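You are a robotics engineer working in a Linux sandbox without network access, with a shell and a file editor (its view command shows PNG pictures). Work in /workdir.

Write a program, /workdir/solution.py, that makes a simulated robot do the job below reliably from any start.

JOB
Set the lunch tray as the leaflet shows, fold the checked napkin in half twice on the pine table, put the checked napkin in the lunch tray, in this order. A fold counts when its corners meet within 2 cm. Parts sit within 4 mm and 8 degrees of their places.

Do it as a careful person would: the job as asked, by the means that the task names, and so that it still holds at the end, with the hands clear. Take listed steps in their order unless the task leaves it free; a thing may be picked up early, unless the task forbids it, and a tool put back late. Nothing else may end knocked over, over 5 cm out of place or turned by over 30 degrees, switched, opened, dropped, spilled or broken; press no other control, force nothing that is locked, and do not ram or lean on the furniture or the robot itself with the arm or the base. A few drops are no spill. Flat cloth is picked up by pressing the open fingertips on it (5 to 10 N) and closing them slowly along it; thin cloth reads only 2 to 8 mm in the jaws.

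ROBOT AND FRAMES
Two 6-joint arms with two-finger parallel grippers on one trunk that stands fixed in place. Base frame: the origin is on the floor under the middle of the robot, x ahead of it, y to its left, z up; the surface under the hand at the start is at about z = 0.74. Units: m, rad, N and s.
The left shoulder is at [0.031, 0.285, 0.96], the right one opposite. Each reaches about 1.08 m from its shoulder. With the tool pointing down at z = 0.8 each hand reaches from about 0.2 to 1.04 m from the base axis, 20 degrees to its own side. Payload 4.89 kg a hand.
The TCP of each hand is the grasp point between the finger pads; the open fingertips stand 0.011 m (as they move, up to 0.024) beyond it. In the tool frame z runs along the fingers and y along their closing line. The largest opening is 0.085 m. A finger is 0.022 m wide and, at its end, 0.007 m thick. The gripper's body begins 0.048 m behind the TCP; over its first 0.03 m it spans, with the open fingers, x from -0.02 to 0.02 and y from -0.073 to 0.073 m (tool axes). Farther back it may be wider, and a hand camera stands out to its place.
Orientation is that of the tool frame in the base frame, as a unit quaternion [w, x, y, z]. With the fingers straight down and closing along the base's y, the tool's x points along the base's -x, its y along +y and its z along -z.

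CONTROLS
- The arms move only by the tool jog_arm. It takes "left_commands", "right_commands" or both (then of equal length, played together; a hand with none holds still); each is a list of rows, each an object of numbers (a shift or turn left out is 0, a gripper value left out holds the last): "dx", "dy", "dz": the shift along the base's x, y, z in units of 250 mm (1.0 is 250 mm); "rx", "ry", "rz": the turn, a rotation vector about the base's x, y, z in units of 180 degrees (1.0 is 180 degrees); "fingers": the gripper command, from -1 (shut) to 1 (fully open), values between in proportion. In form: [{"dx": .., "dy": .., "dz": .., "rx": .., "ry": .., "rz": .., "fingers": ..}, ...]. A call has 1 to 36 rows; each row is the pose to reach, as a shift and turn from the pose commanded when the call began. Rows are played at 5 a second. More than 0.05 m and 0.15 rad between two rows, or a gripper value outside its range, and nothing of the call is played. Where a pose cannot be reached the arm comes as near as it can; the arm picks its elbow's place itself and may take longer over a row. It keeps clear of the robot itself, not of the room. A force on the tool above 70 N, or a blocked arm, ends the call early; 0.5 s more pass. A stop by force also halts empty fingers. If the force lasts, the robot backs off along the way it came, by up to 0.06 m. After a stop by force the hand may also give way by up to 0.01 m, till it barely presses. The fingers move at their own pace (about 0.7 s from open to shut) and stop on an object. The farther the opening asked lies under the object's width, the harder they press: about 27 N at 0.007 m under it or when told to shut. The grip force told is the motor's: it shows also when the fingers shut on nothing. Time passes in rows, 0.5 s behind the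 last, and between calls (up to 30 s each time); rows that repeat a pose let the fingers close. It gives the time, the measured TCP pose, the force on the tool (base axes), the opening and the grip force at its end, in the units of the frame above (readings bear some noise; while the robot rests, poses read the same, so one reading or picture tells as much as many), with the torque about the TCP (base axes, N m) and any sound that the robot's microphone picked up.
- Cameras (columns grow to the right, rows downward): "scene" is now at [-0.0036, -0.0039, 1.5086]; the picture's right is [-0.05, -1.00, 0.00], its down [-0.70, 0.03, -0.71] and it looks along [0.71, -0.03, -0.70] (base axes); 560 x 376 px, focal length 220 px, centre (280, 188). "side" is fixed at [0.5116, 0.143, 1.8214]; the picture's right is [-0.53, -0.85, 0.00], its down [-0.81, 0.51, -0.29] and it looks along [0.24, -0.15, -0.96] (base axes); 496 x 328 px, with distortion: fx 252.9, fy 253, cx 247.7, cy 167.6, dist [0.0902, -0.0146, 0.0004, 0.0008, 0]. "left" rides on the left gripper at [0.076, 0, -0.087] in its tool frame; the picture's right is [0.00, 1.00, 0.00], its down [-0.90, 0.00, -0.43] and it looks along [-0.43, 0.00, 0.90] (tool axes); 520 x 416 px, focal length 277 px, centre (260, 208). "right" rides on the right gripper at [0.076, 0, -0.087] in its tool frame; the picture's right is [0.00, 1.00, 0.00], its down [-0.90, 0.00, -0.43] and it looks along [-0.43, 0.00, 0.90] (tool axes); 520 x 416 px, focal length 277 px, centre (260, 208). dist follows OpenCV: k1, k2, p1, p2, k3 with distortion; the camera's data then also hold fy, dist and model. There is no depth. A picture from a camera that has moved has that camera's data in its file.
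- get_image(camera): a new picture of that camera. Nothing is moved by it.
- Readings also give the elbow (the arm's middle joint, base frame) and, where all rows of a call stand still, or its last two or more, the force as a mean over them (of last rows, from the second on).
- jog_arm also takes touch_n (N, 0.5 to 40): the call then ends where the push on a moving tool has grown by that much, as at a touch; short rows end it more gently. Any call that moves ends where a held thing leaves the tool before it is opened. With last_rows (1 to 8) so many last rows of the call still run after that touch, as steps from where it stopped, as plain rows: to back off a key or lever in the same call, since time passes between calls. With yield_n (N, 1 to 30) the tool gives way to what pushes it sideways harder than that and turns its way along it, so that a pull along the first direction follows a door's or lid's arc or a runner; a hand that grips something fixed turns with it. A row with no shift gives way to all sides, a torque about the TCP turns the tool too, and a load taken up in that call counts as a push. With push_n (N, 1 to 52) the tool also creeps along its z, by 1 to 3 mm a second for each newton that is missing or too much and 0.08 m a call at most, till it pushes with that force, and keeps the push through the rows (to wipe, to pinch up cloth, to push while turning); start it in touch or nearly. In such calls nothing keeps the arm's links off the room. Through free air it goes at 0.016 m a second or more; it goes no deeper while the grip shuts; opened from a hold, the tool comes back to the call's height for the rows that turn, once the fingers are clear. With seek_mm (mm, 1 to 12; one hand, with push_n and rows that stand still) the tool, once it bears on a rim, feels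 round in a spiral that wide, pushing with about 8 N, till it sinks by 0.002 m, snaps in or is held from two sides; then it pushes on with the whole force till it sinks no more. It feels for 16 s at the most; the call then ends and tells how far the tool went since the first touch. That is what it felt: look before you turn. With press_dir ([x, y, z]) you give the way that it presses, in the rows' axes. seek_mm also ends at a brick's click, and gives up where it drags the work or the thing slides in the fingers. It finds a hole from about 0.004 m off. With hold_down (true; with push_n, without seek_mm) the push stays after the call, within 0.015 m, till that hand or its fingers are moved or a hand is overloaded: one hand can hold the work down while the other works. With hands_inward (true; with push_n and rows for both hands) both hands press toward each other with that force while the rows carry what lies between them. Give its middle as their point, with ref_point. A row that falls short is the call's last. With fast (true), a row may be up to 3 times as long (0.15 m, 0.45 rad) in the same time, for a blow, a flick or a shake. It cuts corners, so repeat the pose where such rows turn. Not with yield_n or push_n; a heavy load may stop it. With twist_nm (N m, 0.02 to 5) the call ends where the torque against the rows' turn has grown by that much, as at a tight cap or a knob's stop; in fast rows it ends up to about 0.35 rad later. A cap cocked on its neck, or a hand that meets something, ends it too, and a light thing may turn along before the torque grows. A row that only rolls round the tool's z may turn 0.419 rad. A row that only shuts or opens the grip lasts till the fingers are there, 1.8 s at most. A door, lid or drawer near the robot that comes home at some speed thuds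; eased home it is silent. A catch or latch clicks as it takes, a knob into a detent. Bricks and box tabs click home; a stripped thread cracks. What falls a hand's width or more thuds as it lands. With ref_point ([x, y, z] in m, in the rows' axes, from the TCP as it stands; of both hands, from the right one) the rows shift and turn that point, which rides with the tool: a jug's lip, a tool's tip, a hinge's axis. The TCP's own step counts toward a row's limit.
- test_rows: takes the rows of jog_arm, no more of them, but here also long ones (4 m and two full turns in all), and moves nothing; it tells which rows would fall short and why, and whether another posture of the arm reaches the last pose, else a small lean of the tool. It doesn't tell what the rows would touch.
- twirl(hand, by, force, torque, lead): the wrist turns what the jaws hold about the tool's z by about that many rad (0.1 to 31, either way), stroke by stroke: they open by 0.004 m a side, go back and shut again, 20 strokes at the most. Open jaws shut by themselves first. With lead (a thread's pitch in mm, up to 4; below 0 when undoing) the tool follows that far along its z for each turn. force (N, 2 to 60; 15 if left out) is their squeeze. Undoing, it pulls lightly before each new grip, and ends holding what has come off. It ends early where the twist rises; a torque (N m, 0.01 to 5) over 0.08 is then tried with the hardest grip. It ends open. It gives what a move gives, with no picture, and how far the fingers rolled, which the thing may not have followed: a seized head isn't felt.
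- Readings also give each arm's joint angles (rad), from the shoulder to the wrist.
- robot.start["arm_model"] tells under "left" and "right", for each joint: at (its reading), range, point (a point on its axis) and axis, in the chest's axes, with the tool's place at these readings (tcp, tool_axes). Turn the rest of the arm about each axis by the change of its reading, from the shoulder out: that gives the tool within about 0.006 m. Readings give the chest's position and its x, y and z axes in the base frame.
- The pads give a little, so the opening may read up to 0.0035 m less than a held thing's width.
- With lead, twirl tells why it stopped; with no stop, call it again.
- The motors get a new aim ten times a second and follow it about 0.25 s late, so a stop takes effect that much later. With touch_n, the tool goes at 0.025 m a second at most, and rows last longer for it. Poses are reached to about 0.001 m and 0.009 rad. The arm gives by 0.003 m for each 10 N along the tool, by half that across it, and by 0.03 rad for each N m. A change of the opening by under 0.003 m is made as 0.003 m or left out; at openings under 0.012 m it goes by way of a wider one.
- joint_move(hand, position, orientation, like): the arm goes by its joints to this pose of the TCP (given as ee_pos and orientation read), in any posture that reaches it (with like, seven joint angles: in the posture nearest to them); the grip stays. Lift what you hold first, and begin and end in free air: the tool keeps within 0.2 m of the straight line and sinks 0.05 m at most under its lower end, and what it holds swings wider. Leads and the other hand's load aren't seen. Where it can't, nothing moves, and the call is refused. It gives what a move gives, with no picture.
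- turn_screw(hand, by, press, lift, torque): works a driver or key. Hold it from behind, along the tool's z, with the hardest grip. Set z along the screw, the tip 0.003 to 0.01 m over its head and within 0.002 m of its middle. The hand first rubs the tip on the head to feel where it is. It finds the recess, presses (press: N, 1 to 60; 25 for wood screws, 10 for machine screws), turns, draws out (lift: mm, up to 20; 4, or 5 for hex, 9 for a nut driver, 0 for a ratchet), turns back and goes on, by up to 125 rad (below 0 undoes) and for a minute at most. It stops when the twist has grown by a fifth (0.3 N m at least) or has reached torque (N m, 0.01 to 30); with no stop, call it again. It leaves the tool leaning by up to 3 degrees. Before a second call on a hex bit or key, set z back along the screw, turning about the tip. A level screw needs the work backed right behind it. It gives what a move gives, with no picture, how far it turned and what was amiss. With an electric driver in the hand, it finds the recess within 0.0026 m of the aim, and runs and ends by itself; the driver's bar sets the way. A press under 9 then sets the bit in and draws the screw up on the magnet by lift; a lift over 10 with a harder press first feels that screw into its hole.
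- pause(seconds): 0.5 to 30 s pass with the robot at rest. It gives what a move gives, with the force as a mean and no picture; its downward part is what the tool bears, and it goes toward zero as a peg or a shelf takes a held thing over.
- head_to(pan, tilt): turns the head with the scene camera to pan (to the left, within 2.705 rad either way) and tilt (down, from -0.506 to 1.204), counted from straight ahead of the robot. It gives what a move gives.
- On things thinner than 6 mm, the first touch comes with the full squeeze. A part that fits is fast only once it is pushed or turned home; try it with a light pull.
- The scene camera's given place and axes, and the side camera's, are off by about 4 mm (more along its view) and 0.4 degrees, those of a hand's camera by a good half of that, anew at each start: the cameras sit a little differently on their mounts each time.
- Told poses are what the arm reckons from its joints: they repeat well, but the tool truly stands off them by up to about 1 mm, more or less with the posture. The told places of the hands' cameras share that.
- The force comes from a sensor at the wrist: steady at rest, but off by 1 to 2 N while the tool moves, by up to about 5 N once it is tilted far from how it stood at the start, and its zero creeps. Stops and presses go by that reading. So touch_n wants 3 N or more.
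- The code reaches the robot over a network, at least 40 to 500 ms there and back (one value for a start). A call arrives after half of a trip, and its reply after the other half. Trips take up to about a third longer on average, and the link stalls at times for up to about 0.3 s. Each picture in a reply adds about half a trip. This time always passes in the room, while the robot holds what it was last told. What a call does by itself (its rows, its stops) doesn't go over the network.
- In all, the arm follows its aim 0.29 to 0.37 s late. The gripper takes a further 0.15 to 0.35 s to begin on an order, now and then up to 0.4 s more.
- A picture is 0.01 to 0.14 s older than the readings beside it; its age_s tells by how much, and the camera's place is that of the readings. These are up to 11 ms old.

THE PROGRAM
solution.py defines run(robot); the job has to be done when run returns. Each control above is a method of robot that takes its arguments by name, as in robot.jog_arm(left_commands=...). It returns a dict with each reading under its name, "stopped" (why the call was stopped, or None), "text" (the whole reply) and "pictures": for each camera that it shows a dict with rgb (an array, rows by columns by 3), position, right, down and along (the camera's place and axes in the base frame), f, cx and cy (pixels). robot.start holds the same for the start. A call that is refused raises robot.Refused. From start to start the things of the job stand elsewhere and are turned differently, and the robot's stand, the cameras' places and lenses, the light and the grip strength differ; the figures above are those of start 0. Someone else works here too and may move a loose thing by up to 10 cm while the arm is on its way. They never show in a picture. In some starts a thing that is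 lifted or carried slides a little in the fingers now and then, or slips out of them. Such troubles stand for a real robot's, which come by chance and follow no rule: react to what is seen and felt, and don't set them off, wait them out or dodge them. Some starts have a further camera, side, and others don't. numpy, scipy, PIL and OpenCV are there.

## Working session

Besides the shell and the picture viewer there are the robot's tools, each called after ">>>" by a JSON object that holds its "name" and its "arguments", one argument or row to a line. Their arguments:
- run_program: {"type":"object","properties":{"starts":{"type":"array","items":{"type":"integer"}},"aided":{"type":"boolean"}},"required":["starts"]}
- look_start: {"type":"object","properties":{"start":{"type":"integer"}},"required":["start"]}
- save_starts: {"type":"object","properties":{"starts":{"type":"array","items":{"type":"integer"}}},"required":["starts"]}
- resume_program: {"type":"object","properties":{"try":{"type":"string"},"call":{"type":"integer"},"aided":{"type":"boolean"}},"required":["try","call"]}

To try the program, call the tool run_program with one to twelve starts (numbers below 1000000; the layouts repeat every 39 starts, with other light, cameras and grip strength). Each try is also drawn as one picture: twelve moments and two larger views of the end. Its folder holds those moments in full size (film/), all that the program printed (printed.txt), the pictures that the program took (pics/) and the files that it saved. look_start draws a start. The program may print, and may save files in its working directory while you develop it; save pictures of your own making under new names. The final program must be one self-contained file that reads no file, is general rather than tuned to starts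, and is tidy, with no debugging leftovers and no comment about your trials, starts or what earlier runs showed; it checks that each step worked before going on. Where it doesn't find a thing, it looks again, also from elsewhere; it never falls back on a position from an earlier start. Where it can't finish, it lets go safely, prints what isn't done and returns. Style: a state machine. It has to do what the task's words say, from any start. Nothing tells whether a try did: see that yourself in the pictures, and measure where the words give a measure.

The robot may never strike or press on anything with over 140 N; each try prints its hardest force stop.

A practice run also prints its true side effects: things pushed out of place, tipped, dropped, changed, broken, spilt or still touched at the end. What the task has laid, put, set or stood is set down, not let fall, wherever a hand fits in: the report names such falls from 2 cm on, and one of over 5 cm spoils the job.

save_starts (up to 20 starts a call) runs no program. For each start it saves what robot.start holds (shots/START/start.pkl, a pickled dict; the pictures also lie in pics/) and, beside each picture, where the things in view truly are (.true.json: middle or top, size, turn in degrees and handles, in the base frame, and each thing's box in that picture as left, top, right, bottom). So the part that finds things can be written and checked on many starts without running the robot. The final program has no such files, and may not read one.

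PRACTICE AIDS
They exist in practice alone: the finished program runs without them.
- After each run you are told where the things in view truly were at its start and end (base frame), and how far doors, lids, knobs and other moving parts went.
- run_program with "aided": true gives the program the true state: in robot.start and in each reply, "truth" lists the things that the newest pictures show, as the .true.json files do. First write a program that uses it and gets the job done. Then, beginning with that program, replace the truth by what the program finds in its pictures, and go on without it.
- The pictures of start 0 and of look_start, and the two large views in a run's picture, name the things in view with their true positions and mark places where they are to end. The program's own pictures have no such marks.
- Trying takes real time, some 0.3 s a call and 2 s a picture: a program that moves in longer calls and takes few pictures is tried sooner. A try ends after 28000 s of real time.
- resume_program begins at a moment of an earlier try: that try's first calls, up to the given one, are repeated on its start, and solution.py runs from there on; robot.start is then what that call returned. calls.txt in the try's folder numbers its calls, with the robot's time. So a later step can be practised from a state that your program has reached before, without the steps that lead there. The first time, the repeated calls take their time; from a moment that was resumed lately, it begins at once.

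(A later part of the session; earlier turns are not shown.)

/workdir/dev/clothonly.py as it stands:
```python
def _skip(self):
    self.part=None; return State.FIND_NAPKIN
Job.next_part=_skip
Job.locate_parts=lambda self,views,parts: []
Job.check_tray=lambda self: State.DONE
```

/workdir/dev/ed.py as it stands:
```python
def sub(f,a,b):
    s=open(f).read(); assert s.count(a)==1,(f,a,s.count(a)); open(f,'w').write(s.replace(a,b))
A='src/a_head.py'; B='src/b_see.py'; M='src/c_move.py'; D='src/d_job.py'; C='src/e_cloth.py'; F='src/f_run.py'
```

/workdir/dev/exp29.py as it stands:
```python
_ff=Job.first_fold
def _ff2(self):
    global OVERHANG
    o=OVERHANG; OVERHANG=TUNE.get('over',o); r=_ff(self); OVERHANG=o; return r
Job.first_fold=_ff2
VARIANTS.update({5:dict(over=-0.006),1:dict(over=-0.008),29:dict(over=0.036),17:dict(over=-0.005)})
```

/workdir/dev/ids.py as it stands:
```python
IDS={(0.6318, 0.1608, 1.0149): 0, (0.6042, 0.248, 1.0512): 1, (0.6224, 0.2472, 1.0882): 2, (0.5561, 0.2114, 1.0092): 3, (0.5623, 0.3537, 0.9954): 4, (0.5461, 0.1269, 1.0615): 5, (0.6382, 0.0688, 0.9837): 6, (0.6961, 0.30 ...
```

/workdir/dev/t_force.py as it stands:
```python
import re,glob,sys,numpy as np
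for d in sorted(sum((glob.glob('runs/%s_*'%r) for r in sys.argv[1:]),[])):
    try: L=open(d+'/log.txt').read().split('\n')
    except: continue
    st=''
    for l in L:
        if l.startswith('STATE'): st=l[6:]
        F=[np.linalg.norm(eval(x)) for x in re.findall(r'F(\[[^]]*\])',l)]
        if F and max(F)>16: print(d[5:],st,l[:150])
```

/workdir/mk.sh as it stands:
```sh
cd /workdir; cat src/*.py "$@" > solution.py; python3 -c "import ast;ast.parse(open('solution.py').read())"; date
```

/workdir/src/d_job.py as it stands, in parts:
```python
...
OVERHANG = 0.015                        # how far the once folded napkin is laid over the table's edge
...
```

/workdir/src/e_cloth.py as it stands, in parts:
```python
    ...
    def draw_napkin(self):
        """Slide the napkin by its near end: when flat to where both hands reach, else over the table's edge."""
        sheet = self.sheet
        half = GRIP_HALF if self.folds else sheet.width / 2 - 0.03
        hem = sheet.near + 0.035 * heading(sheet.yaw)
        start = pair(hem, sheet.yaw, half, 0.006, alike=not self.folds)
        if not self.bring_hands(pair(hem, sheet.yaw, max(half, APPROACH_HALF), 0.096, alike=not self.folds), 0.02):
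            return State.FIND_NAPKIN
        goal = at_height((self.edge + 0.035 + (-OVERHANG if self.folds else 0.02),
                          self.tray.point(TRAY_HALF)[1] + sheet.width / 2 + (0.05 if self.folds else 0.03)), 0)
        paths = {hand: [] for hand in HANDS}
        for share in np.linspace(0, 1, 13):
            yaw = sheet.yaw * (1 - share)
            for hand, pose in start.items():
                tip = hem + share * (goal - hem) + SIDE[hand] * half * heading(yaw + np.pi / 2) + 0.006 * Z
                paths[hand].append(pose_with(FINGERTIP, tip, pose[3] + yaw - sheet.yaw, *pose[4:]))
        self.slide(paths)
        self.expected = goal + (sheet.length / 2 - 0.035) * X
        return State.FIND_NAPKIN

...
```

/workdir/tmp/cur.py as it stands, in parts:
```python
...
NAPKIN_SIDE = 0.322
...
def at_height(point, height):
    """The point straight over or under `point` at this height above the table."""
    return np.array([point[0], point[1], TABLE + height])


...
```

>>> {"name": "run_program", "arguments": {
  "starts": [5,1,29,17,4007,4295],
  "aided": true
}}

```text
start 5: the program ran to its end; ended at 303 s after 102 calls; force stops 0; side effects: none; picture: runs/066_start5/film.png
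truly, at the start (base frame, m): olive jar middle [0.705, -0.045, 0.766], turned 41.0 degrees; tiramisu jar middle [0.696, -0.162, 0.771], turned 2.0 degrees; small glass middle [0.749, -0.422, 0.777], turned -67.0 degrees; lemonade bottle middle [0.74, -0.329, 0.809], turned 175.0 degrees; salt cellar middle [0.837, -0.384, 0.768], turned 131.0 degrees; pepper pot middle [0.941, -0.312, 0.768], turned -166.0 degrees; checked napkin middle [0.879, 0.206, 0.74], its own corners [[0.677, 0.329, 0.741], [0.756, 0.015, 0.741], [1.07, 0.088, 0.741], [0.991, 0.401, 0.741]], 100% lying open; pine table top [0.992, 0.08, 0.74], turned -90.0 degrees; lunch tray top [0.863, -0.123, 0.746], turned -90.0 degrees
truly, at the end (base frame, m): olive jar middle [0.705, -0.045, 0.766], turned 41.0 degrees; tiramisu jar middle [0.696, -0.162, 0.771], turned 2.0 degrees; small glass middle [0.749, -0.422, 0.777], turned -67.0 degrees; lemonade bottle middle [0.74, -0.329, 0.809], turned 175.0 degrees; salt cellar middle [0.837, -0.384, 0.768], turned 131.0 degrees; pepper pot middle [0.941, -0.312, 0.768], turned -166.0 degrees; checked napkin middle [0.856, -0.124, 0.749], its own corners [[0.77, -0.203, 0.748], [0.78, -0.205, 0.748], [0.786, -0.204, 0.75], [0.782, -0.197, 0.747]], 28% lying open; pine table top [0.992, 0.08, 0.74], turned -90.0 degrees; lunch tray top [0.863, -0.123, 0.746], turned -90.0 degrees; lunch tray middle [0.894, -0.145, 0.754], turned -90.0 degrees

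start 1: the program ran to its end; ended at 250 s after 82 calls; force stops 0; side effects: none; picture: runs/066_start1/film.png
truly, at the start (base frame, m): olive jar middle [0.554, -0.02, 0.766], turned -29.0 degrees; tiramisu jar middle [0.531, 0.063, 0.771], turned 170.0 degrees; small glass middle [0.855, -0.295, 0.777], turned 55.0 degrees; lemonade bottle middle [0.617, -0.249, 0.809], turned 132.0 degrees; salt cellar middle [0.57, -0.083, 0.768], turned 156.0 degrees; pepper pot middle [0.534, -0.156, 0.768], turned 136.0 degrees; checked napkin middle [0.714, 0.37, 0.74], its own corners [[0.578, 0.563, 0.741], [0.525, 0.244, 0.741], [0.843, 0.185, 0.741], [0.895, 0.504, 0.741]], 100% lying open; pine table top [0.842, 0.18, 0.74], turned -90.0 degrees; lunch tray top [0.713, -0.023, 0.746], turned -90.0 degrees; lunch tray middle [0.744, -0.045, 0.754], turned -90.0 degrees
truly, at the end (base frame, m): olive jar middle [0.554, -0.02, 0.766], turned -29.0 degrees; tiramisu jar middle [0.539, 0.052, 0.771], turned -179.0 degrees; small glass middle [0.855, -0.295, 0.777], turned 55.0 degrees; lemonade bottle middle [0.617, -0.249, 0.809], turned 132.0 degrees; salt cellar middle [0.57, -0.083, 0.768], turned 156.0 degrees; pepper pot middle [0.534, -0.156, 0.768], turned 136.0 degrees; checked napkin middle [0.71, -0.022, 0.749], its own corners [[0.627, -0.104, 0.748], [0.637, -0.105, 0.748], [0.64, -0.103, 0.749], [0.637, -0.097, 0.747]], 27% lying open; pine table top [0.842, 0.18, 0.74], turned -90.0 degrees; lunch tray top [0.713, -0.023, 0.746], turned -90.0 degrees; lunch tray middle [0.744, -0.045, 0.754], turned -90.0 degrees; leaflet middle [1.001, 0.078, 0.873], turned -92.0 degrees

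start 29: the program ran to its end; ended at 176 s after 61 calls; force stops 0; side effects: none; picture: runs/066_start29/film.png
truly, at the start (base frame, m): olive jar middle [0.62, -0.094, 0.766], turned 97.0 degrees; tiramisu jar middle [0.655, 0.077, 0.771], turned 8.0 degrees; small glass middle [0.891, -0.256, 0.777], turned 60.0 degrees; lemonade bottle middle [0.677, -0.243, 0.809], turned -126.0 degrees; salt cellar middle [0.784, -0.228, 0.768], turned 170.0 degrees; pepper pot middle [0.752, -0.359, 0.768], turned 155.0 degrees; checked napkin middle [0.785, 0.317, 0.74], its own corners [[0.624, 0.489, 0.741], [0.616, 0.166, 0.741], [0.938, 0.152, 0.741], [0.946, 0.475, 0.741]], 100% lying open; pine table top [0.942, 0.18, 0.74], turned -90.0 degrees; lunch tray top [0.813, -0.023, 0.746], turned -90.0 degrees; red connector middle [0.627, -0.834, 0.748], turned -3.0 degrees; blue connector middle [0.673, -0.834, 0.748], turned -3.0 degrees
truly, at the end (base frame, m): olive jar middle [0.62, -0.094, 0.766], turned 97.0 degrees; tiramisu jar middle [0.655, 0.077, 0.771], turned 8.0 degrees; small glass middle [0.891, -0.256, 0.777], turned 60.0 degrees; lemonade bottle middle [0.677, -0.243, 0.809], turned -126.0 degrees; salt cellar middle [0.784, -0.228, 0.768], turned 170.0 degrees; pepper pot middle [0.752, -0.359, 0.768], turned 155.0 degrees; checked napkin middle [0.675, 0.215, 0.733], its own corners [[0.837, 0.294, 0.742], [0.569, 0.297, 0.681], [0.577, 0.292, 0.67], [0.829, 0.287, 0.741]], 43% lying open; pine table top [0.942, 0.18, 0.74], turned -90.0 degrees; lunch tray top [0.813, -0.023, 0.746], turned -90.0 degrees

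start 17: the program ran to its end; ended at 252 s after 81 calls; force stops 0; side effects: none; picture: runs/066_start17/film.png
truly, at the start (base frame, m): olive jar middle [0.569, -0.483, 0.766], turned -28.0 degrees; tiramisu jar middle [0.547, -0.122, 0.771], turned -64.0 degrees; small glass middle [0.558, -0.406, 0.777], turned -90.0 degrees; lemonade bottle middle [0.823, -0.479, 0.809], turned 50.0 degrees; salt cellar middle [0.523, -0.271, 0.768], turned -81.0 degrees; pepper pot middle [0.655, -0.425, 0.768], turned 121.0 degrees; checked napkin middle [0.742, 0.099, 0.74], its own corners [[0.543, 0.225, 0.741], [0.615, -0.09, 0.741], [0.931, -0.024, 0.741], [0.858, 0.291, 0.741]], 100% lying open; pine table top [0.842, -0.02, 0.74], turned -90.0 degrees; lunch tray top [0.713, -0.223, 0.746], turned -90.0 degrees; lunch tray middle [0.744, -0.245, 0.754], turned -90.0 degrees
truly, at the end (base frame, m): olive jar middle [0.569, -0.483, 0.766], turned -28.0 degrees; tiramisu jar middle [0.547, -0.122, 0.771], turned -64.0 degrees; small glass middle [0.558, -0.406, 0.777], turned -90.0 degrees; lemonade bottle middle [0.823, -0.479, 0.809], turned 50.0 degrees; salt cellar middle [0.523, -0.271, 0.768], turned -81.0 degrees; pepper pot middle [0.655, -0.425, 0.768], turned 121.0 degrees; checked napkin middle [0.708, -0.224, 0.75], its own corners [[0.628, -0.304, 0.748], [0.632, -0.305, 0.748], [0.633, -0.305, 0.749], [0.638, -0.297, 0.747]], 27% lying open; pine table top [0.842, -0.02, 0.74], turned -90.0 degrees; lunch tray top [0.713, -0.223, 0.746], turned -90.0 degrees; lunch tray middle [0.744, -0.245, 0.754], turned -90.0 degrees

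start 4007: the program ran to its end; ended at 230 s after 82 calls; force stops 0; side effects: none; picture: runs/066_start4007/film.png
truly, at the start (base frame, m): olive jar middle [0.62, -0.094, 0.766], turned 97.0 degrees; tiramisu jar middle [0.655, 0.077, 0.771], turned 8.0 degrees; small glass middle [0.891, -0.256, 0.777], turned 60.0 degrees; lemonade bottle middle [0.677, -0.243, 0.809], turned -126.0 degrees; salt cellar middle [0.784, -0.228, 0.768], turned 170.0 degrees; pepper pot middle [0.752, -0.359, 0.768], turned 155.0 degrees; checked napkin middle [0.785, 0.317, 0.74], its own corners [[0.624, 0.489, 0.741], [0.616, 0.166, 0.741], [0.938, 0.152, 0.741], [0.946, 0.475, 0.741]], 100% lying open; pine table top [0.942, 0.18, 0.74], turned -90.0 degrees; lunch tray top [0.813, -0.023, 0.746], turned -90.0 degrees; lunch tray middle [0.844, -0.045, 0.754], turned -90.0 degrees
truly, at the end (base frame, m): olive jar middle [0.62, -0.094, 0.766], turned 97.0 degrees; tiramisu jar middle [0.655, 0.077, 0.771], turned 8.0 degrees; small glass middle [0.891, -0.256, 0.777], turned 60.0 degrees; lemonade bottle middle [0.677, -0.243, 0.809], turned -126.0 degrees; salt cellar middle [0.784, -0.228, 0.768], turned 170.0 degrees; pepper pot middle [0.752, -0.359, 0.768], turned 155.0 degrees; checked napkin middle [0.805, -0.024, 0.75], its own corners [[0.725, -0.103, 0.748], [0.727, -0.103, 0.749], [0.729, -0.101, 0.75], [0.732, -0.097, 0.747]], 27% lying open; pine table top [0.942, 0.18, 0.74], turned -90.0 degrees; lunch tray top [0.813, -0.023, 0.746], turned -90.0 degrees; lunch tray middle [0.844, -0.045, 0.754], turned -90.0 degrees

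start 4295: the program ran to its end; ended at 249 s after 83 calls; force stops 0; side effects: none; picture: runs/066_start4295/film.png
truly, at the start (base frame, m): olive jar middle [0.705, -0.044, 0.766], turned 41.0 degrees; tiramisu jar middle [0.696, -0.162, 0.771], turned 2.0 degrees; small glass middle [0.749, -0.421, 0.777], turned -67.0 degrees; lemonade bottle middle [0.74, -0.329, 0.809], turned 175.0 degrees; salt cellar middle [0.837, -0.383, 0.768], turned 132.0 degrees; pepper pot middle [0.941, -0.312, 0.768], turned -166.0 degrees; checked napkin middle [0.879, 0.207, 0.74], its own corners [[0.676, 0.329, 0.741], [0.756, 0.016, 0.741], [1.07, 0.088, 0.741], [0.991, 0.402, 0.741]], 100% lying open; pine table top [0.992, 0.08, 0.74], turned -90.0 degrees; lunch tray top [0.863, -0.123, 0.746], turned -90.0 degrees
truly, at the end (base frame, m): olive jar middle [0.705, -0.044, 0.766], turned 41.0 degrees; tiramisu jar middle [0.696, -0.162, 0.771], turned 2.0 degrees; small glass middle [0.749, -0.421, 0.777], turned -67.0 degrees; lemonade bottle middle [0.74, -0.329, 0.809], turned 175.0 degrees; salt cellar middle [0.837, -0.383, 0.768], turned 132.0 degrees; pepper pot middle [0.941, -0.312, 0.768], turned -166.0 degrees; checked napkin middle [0.854, -0.122, 0.749], its own corners [[0.776, -0.205, 0.747], [0.779, -0.204, 0.748], [0.781, -0.204, 0.749], [0.788, -0.201, 0.747]], 27% lying open; pine table top [0.992, 0.08, 0.74], turned -90.0 degrees; lunch tray top [0.863, -0.123, 0.746], turned -90.0 degrees; lunch tray middle [0.894, -0.145, 0.754], turned -90.0 degrees
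```

```bash
cd /workdir && python3 dev/rel.py 066; python3 dev/t_pin.py 066 | cut -c1-150; python3 dev/t_force.py 066; grep -h "RESULT DRAW\|calibrate" runs/066*/log.txt | cut -c1-120
```

```text
066_1 {'over': -0.008} n1nDn2nUnCk
     F n18,8 0-3(10 7) 1-2(10 3) g36/36 |S x179 (-7 1)(-6 -2)(-8 -7) z3 =11 |T x-22 (8 -1)(7 2)(9 7) z3 =11 g43/40 |C x145 (10 -1)(13 1)(10 7) z9 =13
066_17 {'over': -0.005} n1nDn2nUnCk
     F n13,3 0-3(10 7) 1-2(10 3) g19/41 |S x179 (-1 0)(-1 -1)(-9 -8) z4 =12 |T x-22 (2 0)(1 1)(9 8) z2 =12 g36/36 |C x146 (4 -1)(5 -1)(10 7) z9 =12
066_29 {'over': 0.036} nDn1nDnDn
     F n-22,-8 0-3(11 6) 1-2(-14 4)
      !! Stopped: the napkin lies neither flat nor neatly folded.  Not done: stand the olive jar in its pocket; stand the tiramisu jar in its pocket; stand the small glass in its 
066_4007  nDn1n2nUnCk
     F n-9,-18 0-3(9 4) 1-2(9 2) g32/40 |S x168 (-1 -1)(-2 -5)(-6 -6) z4 =9 |T x-24 (1 2)(1 4)(6 6) z-1 =8 g36/36 |C x143 (2 0)(4 2)(7 6) z10 =9
066_4295  nDn1n2nUnCk
     F n-3,-13 0-3(11 4) 1-2(10 3) g20/24 |S x179 (-1 -2)(-1 -3)(-10 -4) z3 =11 |T x-24 (2 2)(1 3)(10 5) z-2 =11 g36/28 |C x144 (3 1)(5 1)(12 4) z9 =13
066_5 {'over': -0.006} nDn1nDn2nUnUnCk
     F n15,5 0-3(11 5) 1-2(10 3) g32/20 |S x173 (-8 3)(-10 0)(-10 -7) z4 =12 |T x-22 (8 -2)(10 1)(9 7) z4 =11 |T x-30 (8 -2)(10 0)(10 7) z2 =12 g32/32 |C x138 (10 -2)(16 -1)(12 6) z10 =16
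066_1 dur 8.5 L x0.6 in14.6 R x-2.4 in12.6 hang z [29 25 26 32] res [10  7] [10  3] ['22', '43']
066_17 dur 9.3 L x-0.4 in14.2 R x-1.3 in13.7 hang z [29 29 30 31] res [10  7] [10  3] ['24', '19']
066_29 dur 10.3 L x-0.4 in12.7 R x-1.8 in14.9 hang z [29 30 27 30] res [11  6] [-14   4] ['21', '21']
066_4007 dur 5.8 L x-1.7 in16.6 R x-2.2 in11.3 hang z [30 35 28 31] res [9 4] [9 2] ['22', '22']
066_4295 dur 4.3 L x2.4 in15.6 R x0.5 in12.6 hang z [31 32 27 29] res [11  4] [10  3] ['20', '20']
066_5 dur 9.4 L x-1.4 in16.0 R x-1.8 in11.6 hang z [31 31 26 29] res [11  5] [10  3] ['20', '20']
    calibrate [-0.0001 -0.0004 -0.0001  0.0027  0.0008  0.0042] Tray([ 0.7439 -0.0454] -0.0020)
RESULT DRAW_NAPKIN (317 287 2) (-7 293 2) (-15 289 -4) (307 280 1) spread 332
    calibrate [-0.0016  0.0001 -0.002   0.0004  0.0003 -0.0008] Tray([ 0.7444 -0.245 ] 0.0017)
RESULT DRAW_NAPKIN (319 85 2) (-5 96 2) (-15 93 -4) (308 79 1) spread 334
    calibrate [-0.0017 -0.0001 -0.0002 -0.0044 -0.0016 -0.0018] Tray([ 0.8438 -0.0444] -0.0007)
RESULT DRAW_NAPKIN (15 434 1) (23 111 1) (347 114 1) (337 438 1) spread 461
RESULT DRAW_NAPKIN (273 291 2) (-17 295 -41) (-6 290 -54) (264 284 1) spread 293
RESULT DRAW_NAPKIN (255 294 2) (-13 297 -59) (-5 292 -70) (247 287 1) spread 275
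    calibrate [ 0.0029  0.001  -0.0024 -0.007   0.0029  0.0032] Tray([ 0.8432 -0.0468] -0.0007)
RESULT DRAW_NAPKIN (15 434 1) (24 111 1) (347 115 1) (337 439 1) spread 460
    calibrate [-0.0003 -0.0011  0.0072  0.0035  0.0033 -0.0015] Tray([ 0.8953 -0.1459] 0.0007)
RESULT DRAW_NAPKIN (17 336 1) (24 13 1) (347 13 1) (340 337 1) spread 462
    calibrate [-0.001  -0.0011 -0.0034  0.0033  0.0025 -0.001 ] Tray([ 0.8937 -0.1462] 0.0013)
RESULT DRAW_NAPKIN (18 335 1) (25 13 1) (349 13 1) (341 337 1) spread 462
RESULT DRAW_NAPKIN (307 216 2) (-12 194 1) (-20 190 -4) (297 210 1) spread 328
```

```bash
cd /workdir && python3 - <<'EOF'
import sys; sys.path.insert(0,'dev')
from ed import *
sub(C,'''        goal = at_height((self.edge + 0.035 + (-OVERHANG if self.folds else 0.02),
                          self.tray''','''        far = self.edge + NAPKIN_SIDE + (-OVERHANG if self.folds else 0.018)
        goal = at_height((far - sheet.length + 0.035,
                          self.tray''')
EOF
sed -i 's/29:dict(over=0.036)/29:dict(over=0.036),12:dict(over=0.034)/' dev/exp29.py; sh mk.sh dev/wrap.py dev/ids.py dev/clothonly.py dev/exp29.py
```

```text
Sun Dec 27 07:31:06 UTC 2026
```

>>> {"name": "run_program", "arguments": {
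  "starts": [29,12,17],
  "aided": true
}}

```text
start 29: the program ran to its end; ended at 297 s after 102 calls; force stops 0; side effects: none; picture: runs/067_start29/film.png
truly, at the start (base frame, m): olive jar middle [0.62, -0.094, 0.766], turned 97.0 degrees; tiramisu jar middle [0.655, 0.077, 0.771], turned 8.0 degrees; small glass middle [0.891, -0.256, 0.777], turned 60.0 degrees; lemonade bottle middle [0.677, -0.243, 0.809], turned -126.0 degrees; salt cellar middle [0.784, -0.228, 0.768], turned 170.0 degrees; pepper pot middle [0.752, -0.359, 0.768], turned 155.0 degrees; checked napkin middle [0.785, 0.317, 0.74], its own corners [[0.624, 0.489, 0.741], [0.616, 0.166, 0.741], [0.938, 0.152, 0.741], [0.946, 0.475, 0.741]], 100% lying open; pine table top [0.942, 0.18, 0.74], turned -90.0 degrees; lunch tray top [0.813, -0.023, 0.746], turned -90.0 degrees; red connector middle [0.627, -0.834, 0.748], turned -3.0 degrees; blue connector middle [0.673, -0.834, 0.748], turned -3.0 degrees
truly, at the end (base frame, m): olive jar middle [0.62, -0.094, 0.766], turned 97.0 degrees; tiramisu jar middle [0.655, 0.077, 0.771], turned 8.0 degrees; small glass middle [0.891, -0.256, 0.777], turned 60.0 degrees; lemonade bottle middle [0.677, -0.243, 0.809], turned -126.0 degrees; salt cellar middle [0.784, -0.228, 0.768], turned 170.0 degrees; pepper pot middle [0.752, -0.359, 0.768], turned 155.0 degrees; checked napkin middle [0.806, -0.023, 0.749], its own corners [[0.722, -0.106, 0.748], [0.735, -0.104, 0.749], [0.74, -0.104, 0.75], [0.73, -0.097, 0.747]], 26% lying open; pine table top [0.942, 0.18, 0.74], turned -90.0 degrees; lunch tray top [0.813, -0.023, 0.746], turned -90.0 degrees; lunch tray middle [0.844, -0.045, 0.754], turned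 -90.0 degrees

start 12: the program ran to its end; ended at 317 s after 106 calls; force stops 0; side effects: none; picture: runs/067_start12/film.png
truly, at the start (base frame, m): olive jar middle [0.698, -0.07, 0.766], turned -90.0 degrees; tiramisu jar middle [0.706, -0.006, 0.771], turned -104.0 degrees; small glass middle [0.761, -0.367, 0.777], turned 0.0 degrees; lemonade bottle middle [0.853, -0.308, 0.809], turned 100.0 degrees; salt cellar middle [0.931, -0.274, 0.768], turned -76.0 degrees; pepper pot middle [0.695, -0.166, 0.768], turned 124.0 degrees; checked napkin middle [0.874, 0.277, 0.74], its own corners [[0.759, 0.484, 0.741], [0.673, 0.172, 0.741], [0.982, 0.079, 0.741], [1.069, 0.391, 0.741]], 100% lying open; pine table top [0.992, 0.13, 0.74], turned -90.0 degrees; lunch tray top [0.863, -0.073, 0.746], turned -90.0 degrees
truly, at the end (base frame, m): olive jar middle [0.698, -0.07, 0.766], turned -90.0 degrees; tiramisu jar middle [0.699, -0.005, 0.771], turned -104.0 degrees; small glass middle [0.761, -0.367, 0.777], turned 0.0 degrees; lemonade bottle middle [0.853, -0.308, 0.809], turned 100.0 degrees; salt cellar middle [0.931, -0.274, 0.768], turned -76.0 degrees; pepper pot middle [0.695, -0.166, 0.768], turned 124.0 degrees; checked napkin middle [0.847, -0.071, 0.75], its own corners [[0.766, -0.152, 0.749], [0.77, -0.146, 0.755], [0.83, -0.152, 0.753], [0.776, -0.146, 0.747]], 26% lying open; pine table top [0.992, 0.13, 0.74], turned -90.0 degrees; lunch tray top [0.863, -0.073, 0.746], turned -90.0 degrees; lunch tray middle [0.894, -0.095, 0.754], turned -90.0 degrees

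start 17: the program ran to its end; ended at 247 s after 81 calls; force stops 0; side effects: none; picture: runs/067_start17/film.png
truly, at the start (base frame, m): olive jar middle [0.569, -0.483, 0.766], turned -28.0 degrees; tiramisu jar middle [0.547, -0.122, 0.771], turned -64.0 degrees; small glass middle [0.558, -0.406, 0.777], turned -90.0 degrees; lemonade bottle middle [0.823, -0.479, 0.809], turned 50.0 degrees; salt cellar middle [0.523, -0.271, 0.768], turned -81.0 degrees; pepper pot middle [0.655, -0.425, 0.768], turned 121.0 degrees; checked napkin middle [0.742, 0.099, 0.74], its own corners [[0.543, 0.225, 0.741], [0.615, -0.09, 0.741], [0.931, -0.024, 0.741], [0.858, 0.291, 0.741]], 100% lying open; pine table top [0.842, -0.02, 0.74], turned -90.0 degrees; lunch tray top [0.713, -0.223, 0.746], turned -90.0 degrees; lunch tray middle [0.744, -0.245, 0.754], turned -90.0 degrees
truly, at the end (base frame, m): olive jar middle [0.569, -0.483, 0.766], turned -28.0 degrees; tiramisu jar middle [0.547, -0.122, 0.771], turned -64.0 degrees; small glass middle [0.558, -0.406, 0.777], turned -90.0 degrees; lemonade bottle middle [0.823, -0.479, 0.809], turned 50.0 degrees; salt cellar middle [0.523, -0.271, 0.768], turned -81.0 degrees; pepper pot middle [0.655, -0.425, 0.768], turned 121.0 degrees; checked napkin middle [0.711, -0.222, 0.75], its own corners [[0.628, -0.303, 0.748], [0.636, -0.302, 0.749], [0.636, -0.292, 0.75], [0.636, -0.295, 0.747]], 27% lying open; pine table top [0.842, -0.02, 0.74], turned -90.0 degrees; lunch tray top [0.713, -0.223, 0.746], turned -90.0 degrees; lunch tray middle [0.744, -0.245, 0.754], turned -90.0 degrees
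```

```bash
cd /workdir && python3 dev/rel.py 067; python3 dev/t_force.py 067; grep -h "RESULT DRAW\|RESULT FIRST" runs/067*/log.txt | cut -c1-120
```

```text
067_12 {'over': 0.034} nDn1n2nUnUnCnCk
     F n-23,-18 0-3(11 7) 1-2(-5 4) g106/87 |S x151 (-15 0)(-66 -4)(-9 -7) z21 =66 |T x-18 (12 1)(59 5)(8 7) z20 =60 |T x-30 (11 1)(60 2)(9 7) z18 =62 g57/87 |C x-32 (4 2)(60 2)(9 7) z11 =62 g57/46 |C x134 (4 6)(64 0)(10 6) z15 =64
067_17 {'over': -0.005} n1nDn2nUnCk
     F n13,3 0-3(10 8) 1-2(10 3) g19/31 |S x173 (-6 0)(-5 -3)(-7 -9) z3 =11 |T x-21 (6 0)(5 3)(7 8) z3 =11 g67/36 |C x146 (8 1)(8 11)(8 8) z10 =14
067_29 {'over': 0.036} nDn1nDnDn2nUnCk
     F n-22,-10 0-3(10 6) 1-2(-12 3) g31/29 |S x179 (-10 -2)(-12 -3)(-6 -10) z4 =13 |T x-27 (11 3)(12 4)(6 10) z3 =13 g36/39 |C x140 (13 2)(18 2)(8 9) z10 =18
RESULT DRAW_NAPKIN (17 386 1) (24 63 1) (347 63 1) (341 387 1) spread 462
RESULT FIRST_FOLD (296 240 2) (-23 239 -13) (-18 235 -30) (285 233 1) spread 319
RESULT FIRST_FOLD (336 72 2) (13 71 2) (3 68 1) (326 64 1) spread 333
RESULT DRAW_NAPKIN (314 88 2) (-10 96 1) (-18 93 -5) (304 81 1) spread 332
RESULT DRAW_NAPKIN (15 434 1) (23 111 1) (347 114 1) (337 438 1) spread 461
RESULT FIRST_FOLD (292 270 2) (-22 270 -19) (-10 267 -38) (282 264 1) spread 315
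RESULT DRAW_NAPKIN (311 266 2) (-11 299 0) (-18 295 -8) (300 261 1) spread 330
RESULT DRAW_NAPKIN (313 266 2) (-9 295 1) (-18 291 -4) (301 261 1) spread 332
```

```bash
cd /workdir && cat mk.sh && wc -l src/*.py && cat src/e_cloth.py
```

```text
cd /workdir; cat src/*.py "$@" > solution.py; python3 -c "import ast;ast.parse(open('solution.py').read())"; date
   96 src/a_head.py
  467 src/b_see.py
  195 src/c_move.py
  406 src/d_job.py
  233 src/e_cloth.py
   10 src/f_run.py
 1407 total

    # ---- folding the napkin

    def sight_napkin(self, near, height):
        """Look until the whole napkin shows in the middle of the picture."""
        self.travel(LEFT_PARKED, FULL_GAP, "left")
        elsewhere = [self.tray.point(offset) for offset in ((-0.1, 0.35), (0.1, 0.5), (-0.1, 0.6), (-0.1, 0))]
        for _ in range(8):
            outline = napkin_outline(self.look_from(sighting(near, height)), self.edge)
            if outline is None and not elsewhere:
                break
            if outline is None:
                near, height = elsewhere.pop(0), 0.54
                continue
            self.sheet = Sheet(outline)
            if np.linalg.norm(self.sheet.centre - at_height(near, 0)) < 0.05:
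                return
            near = self.sheet.centre
        raise Unfinished("the napkin was not found")

    def glide(self, keys, half=GRIP_HALF, step=0.016, alike=False):
        """Move both hands, at a fixed spacing, through keys of (x, y, direction, height, lean)."""
        way = [np.array(keys[0])]
        for key in map(np.array, keys[1:]):
            count = int(np.linalg.norm((key - way[-1]) * [1, 1, 0.17, 1, 0.14]) / step) + 2
            way += list(np.linspace(way[-1], key, count)[1:])
        pairs = [pair(key, key[2], half, *key[3:], alike) for key in way]
        while pairs and not self.arms.together(pairs):
            misses = [max(np.linalg.norm((poses[hand] - self.arms.aim[hand])[:3]) for hand in HANDS) for poses in pairs]
            if self.arms.reading["stopped"] or min(misses) > 0.04:
                raise Unfinished("the hands were held up at the napkin")
            pairs = pairs[np.argmin(misses) + 2:]       # cut the corner that the arms do not reach

    def bring_hands(self, poses, gap):
        """Take both hands to these poses; False if the napkin has been moved meanwhile."""
        self.travel(poses["right"], gap)
        there = self.sheet.still_there(self.look(), 0.025 if self.seen_twice else 0.01)
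        return there and self.travel(poses["left"], gap, "left")

    def holds_cloth(self, bunched=True):
        """Whether both hands hold cloth; unless it may be `bunched`, it has to lie flat in the jaws."""
        return all(0.0007 < self.arms.gap(hand) < (0.015 if bunched else 0.007) for hand in HANDS)

    def let_go(self, gap, comb=0.0):
        """Open both hands and lift them off the cloth; with `comb` they stroke its held end flat."""
        self.arms.fingers(HANDS, gap)
        self.arms.nudge(HANDS, comb * X + 0.03 * Z, step=0.008)
        self.arms.nudge(HANDS, 0.1 * Z - 1.2 * comb * X)

    def find_napkin(self):
        """See how the napkin lies, and so whether the last fold is good and what comes next."""
        before = self.sheet
        if before is None:
            self.expected = self.tray.point((-0.03, 0.37))
        self.sight_napkin(self.expected, (0.54, 0.46, 0.38)[self.folds])
        sheet, self.expected, self.folds = self.sheet, self.sheet.centre, self.sheet.folds()
        self.seen_twice = before is not None and np.abs(sheet.corners - before.corners).max() < 0.004
        if self.folds is None:
            raise Unfinished("the napkin lies neither flat nor neatly folded")
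        if self.folds == 0:
            upright = pair(sheet.centre, sheet.yaw, PINCH_HALF, 0.05, alike=True)
            return State.DRAW_NAPKIN if any(pose[4:].any() for pose in upright.values()) else State.FIRST_FOLD
        overhang = self.edge + NAPKIN_SIDE / self.folds - sheet.corners[2:, 0].max()
        ready = (0.0, 0.017)[self.folds - 1] < overhang < 0.027 and abs(sheet.yaw) < 0.1
        if self.folds == 1:
            return State.SECOND_FOLD if ready else State.DRAW_NAPKIN
        return State.CARRY_NAPKIN if ready and self.napkin_turned else State.TURN_NAPKIN

    def slide(self, paths):
        """Press the open fingertips on the cloth, take it along these paths and lift off."""
        pressing = {"push_n": 3.5, "press_dir": [0, 0, -1]}
        self.arms.move({hand: path[:1] for hand, path in paths.items()})
        self.arms.play({hand: path[:1] * 8 for hand, path in paths.items()}, **pressing)
        self.arms.play({hand: [np.r_[pose[:2], self.arms.aim[hand][2], pose[3:]] for pose in path + path[-1:]]
                        for hand, path in paths.items()}, **pressing)
        self.arms.nudge(paths, 0.1 * Z, step=0.015)
        self.arms.take_bearings()

    def draw_napkin(self):
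        """Slide the napkin by its near end: when flat to where both hands reach, else over the table's edge."""
        sheet = self.sheet
        half = GRIP_HALF if self.folds else sheet.width / 2 - 0.03
        hem = sheet.near + 0.035 * heading(sheet.yaw)
        start = pair(hem, sheet.yaw, half, 0.006, alike=not self.folds)
        if not self.bring_hands(pair(hem, sheet.yaw, max(half, APPROACH_HALF), 0.096, alike=not self.folds), 0.02):
            return State.FIND_NAPKIN
        far = self.edge + NAPKIN_SIDE + (-OVERHANG if self.folds else 0.018)
        goal = at_height((far - sheet.length + 0.035,
                          self.tray.point(TRAY_HALF)[1] + sheet.width / 2 + (0.05 if self.folds else 0.03)), 0)
        paths = {hand: [] for hand in HANDS}
        for share in np.linspace(0, 1, 13):
            yaw = sheet.yaw * (1 - share)
            for hand, pose in start.items():
                tip = hem + share * (goal - hem) + SIDE[hand] * half * heading(yaw + np.pi / 2) + 0.006 * Z
                paths[hand].append(pose_with(FINGERTIP, tip, pose[3] + yaw - sheet.yaw, *pose[4:]))
        self.slide(paths)
        self.expected = goal + (sheet.length / 2 - 0.035) * X
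        return State.FIND_NAPKIN

    def first_fold(self):
        """Pinch both ends of the napkin's midline, lift till the halves hang together, and lay them down.

        The strip is laid beside the tray, with one end just over the table's edge.
        """
        centre, yaw = self.sheet.centre - 0.002 * Y, self.sheet.yaw + MIDLINE_SKEW
        down = pair(centre, yaw, PINCH_HALF, 0.006, alike=True)
        if not self.bring_hands({hand: shifted(pose, 0.095 * Z) for hand, pose in down.items()}, 0.035):
            return State.FIND_NAPKIN
        self.arms.together([down])
        gaps = [0.035] * 4 + list(np.linspace(0.03, 0, 7)) + [0]
        self.arms.play({hand: [down[hand]] * len(gaps) for hand in HANDS}, gaps, push_n=7, press_dir=[0, 0, -1])
        if not self.holds_cloth():
            self.let_go(0.035)
            self.arms.take_bearings()
            return State.FIND_NAPKIN
        x = self.edge + NAPKIN_SIDE / 2
        for y in self.tray.point(TRAY_HALF)[1] + np.arange(0.04, 0.2, 0.01):
            if abs(pair((x + 0.005, y), -np.pi / 2, PINCH_HALF, 0.01, -0.25, True)["left"][4]) < 0.22:
                break
        laying = [(x + inward, y + aside, -np.pi / 2, height, lean) for inward, aside, height, lean in (
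            (0.005, 0.195, 0.18, 0), (0.005, 0.195, 0.158, 0), (0.005, 0.15, 0.135, 0), (0.005, 0.09, 0.077, -0.1),
            (0.005, 0.01, 0.007, -0.25), (-OVERHANG, 0, 0.007, -0.25))]
        self.glide([(*centre[:2], yaw, 0.002, 0), (*centre[:2], yaw, 0.19, 0), laying[0]], PINCH_HALF, alike=True)
        self.arms.take_bearings()
        self.glide(laying, PINCH_HALF, alike=True)
        self.let_go(0.025)
        self.expected, self.folds = at_height((x, y + 0.08), 0), 1
        return State.FIND_NAPKIN

    def take_at_edge(self, y, sweep):
        """Grip what overhangs the table's edge by its faces; gives the key at which it is held, or None.

        The lower fingers lift the overhang from underneath before the jaws shut.  With `sweep`
        they shut as they rise, so that the upper ones draw more cloth in.
        """
        def key(back, under, gap):
            """The key with the lower fingertips this far back from the edge and under it."""
            return np.array([self.edge + 0.002 - back + gap / 2 * np.cos(LEAN), y, 0,
                             0.001 - under + gap / 2 * np.sin(LEAN), LEAN])

        stages = [(0.002, 0.026, 0.06)] if sweep else [(0.002, 0.046, FULL_GAP), (0, 0, 0.06)]
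        ready = key(*stages[0])
        over = (ready[0] - 0.02, y, 0, 0.12, 0.3)
        if not self.bring_hands(pair(over, 0, APPROACH_HALF, *over[3:]), stages[0][2]):
            return None
        way_in = [over, (ready[0] - 0.042, y, 0, 0.05, LEAN), ready - [0.042, 0, 0, 0, 0], ready]
        self.glide(way_in, step=0.02)
        steps = np.vstack([np.linspace(start, end, 9)[1:] for start, end in zip(stages, stages[1:] + [(0, 0, 0)])]
                          + [np.zeros((3, 3))])
        pairs = [pair(key(*step), 0, GRIP_HALF, *key(*step)[3:]) for step in steps]
        paths, gaps = {hand: [poses[hand] for poses in pairs] for hand in HANDS}, list(steps[:, 2])
        self.arms.play(paths, gaps)
        if self.holds_cloth(bunched=sweep):
            return key(0, 0, 0)
        self.arms.play({hand: path[::-1] for hand, path in paths.items()}, gaps[::-1])
        self.glide([key(*steps[0]), *way_in[::-1]], step=0.01)
        return None

    def strip_end(self):
        """Where the far end of the held strip lies."""
        for hand in ("right", "left"):
            outline = napkin_outline(self.look(hand), self.edge)
            if outline is not None:
                return far_end(outline)
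        raise Unfinished("the far end of the napkin does not show")

    def second_fold(self):
        """Take the strip's near end, draw the strip back and lay that end on the far one."""
        held = self.take_at_edge(self.sheet.near[1], sweep=True)
        if held is None:
            return State.FIND_NAPKIN
        slack = held + [0.065, 0, 0, 0.09, -0.3]
        self.glide([held, slack])
        in_jaws = NAPKIN_SIDE - (self.strip_end()[0] + 0.006 - held[0])
        top = np.array([self.edge - 0.015, held[1], 0, 0.167, 0.1])
        self.glide([slack, top])
        end = self.strip_end()
        x, aside = end[0] - in_jaws - 0.002, end[1] + 0.002 - held[1]
        self.glide([top, (x - 0.09, held[1] + 0.4 * aside, 0, 0.122, 0),
                    (x - 0.03, held[1] + 0.8 * aside, 0, 0.057, -0.18), (x, held[1] + aside, 0, 0.011, -0.25)],
                   step=0.012)
        self.let_go(0.02, comb=0.025)
        self.expected, self.folds = end - 0.08 * X, 2
        return State.FIND_NAPKIN

    def turn_napkin(self):
        """Slide the folded napkin round on the table till its open end overhangs the edge.

        Its four corners can then be carried in one grip, and so stay together.
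        """
        sheet, half = self.sheet, NAPKIN_SIDE / 4
        self.update_tray()
        y = self.tray.point(TRAY_HALF)[1] + 0.14

        def pressing(point, yaw):
            return np.array([*point[:2], TABLE + 0.019, 0.75 * np.pi + yaw, 0, 0])

        if self.napkin_turned:
            path = [pressing(sheet.corners[2] - turn(Z, sheet.yaw) @ [half, -half, 0], sheet.yaw)]
        else:
            start = pressing(sheet.corners[3] - turn(Z, sheet.yaw) @ [half, half, 0], sheet.yaw + np.pi)
            clear = pressing((self.edge + 0.125, y), sheet.yaw + np.pi)
            path = [*np.linspace(start, clear, 5), *np.linspace(clear, pressing(clear, 0), 25)[1:]]
        goal = pressing((self.edge + half - 0.023, y - 0.03), 0)
        path += list(np.linspace(path[-1], goal, 7)[1:])
        self.travel(shifted(path[0], 0.09 * Z), FULL_GAP, "left")
        self.slide({"left": path})
        self.expected, self.napkin_turned = goal[:3], True
        return State.FIND_NAPKIN

    def carry_napkin(self):
        """Take the folded napkin by its open end and lay it in the compartment, spine first."""
        self.update_tray()
        held = self.take_at_edge(self.sheet.near[1], sweep=False)
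        if held is None:
            return State.FIND_NAPKIN
        hang = self.sheet.far[0] - held[0] + TRAY_FLOOR
        laying = [(*self.tray.point(NAPKIN_PLACE + (beyond, 0))[:2], self.tray.yaw, height, 0.5)
                  for beyond, height in ((0.075, 0.19), (0.075, hang - 0.01), (0.05, hang - 0.03), (-0.05, 0.018))]
        self.glide([held, (held[0] + 0.06, held[1], 0, 0.19, 0.3), laying[0]])
        self.glide(laying)
        self.let_go(0.02, comb=-0.018)
        return State.CHECK_NAPKIN

    def check_napkin(self):
        """See that the napkin lies folded in its compartment."""
        place = self.tray.point(NAPKIN_PLACE)
        self.sight_napkin(place, 0.36)
        sheet = self.sheet
        if np.linalg.norm(sheet.centre - place) > 0.04 or max(sheet.length, sheet.width) > 0.195 or sheet.filled < 0.75:
            raise Unfinished("the napkin does not lie folded in the tray")
        self.napkin_placed = True
        return State.CHECK_TRAY
```

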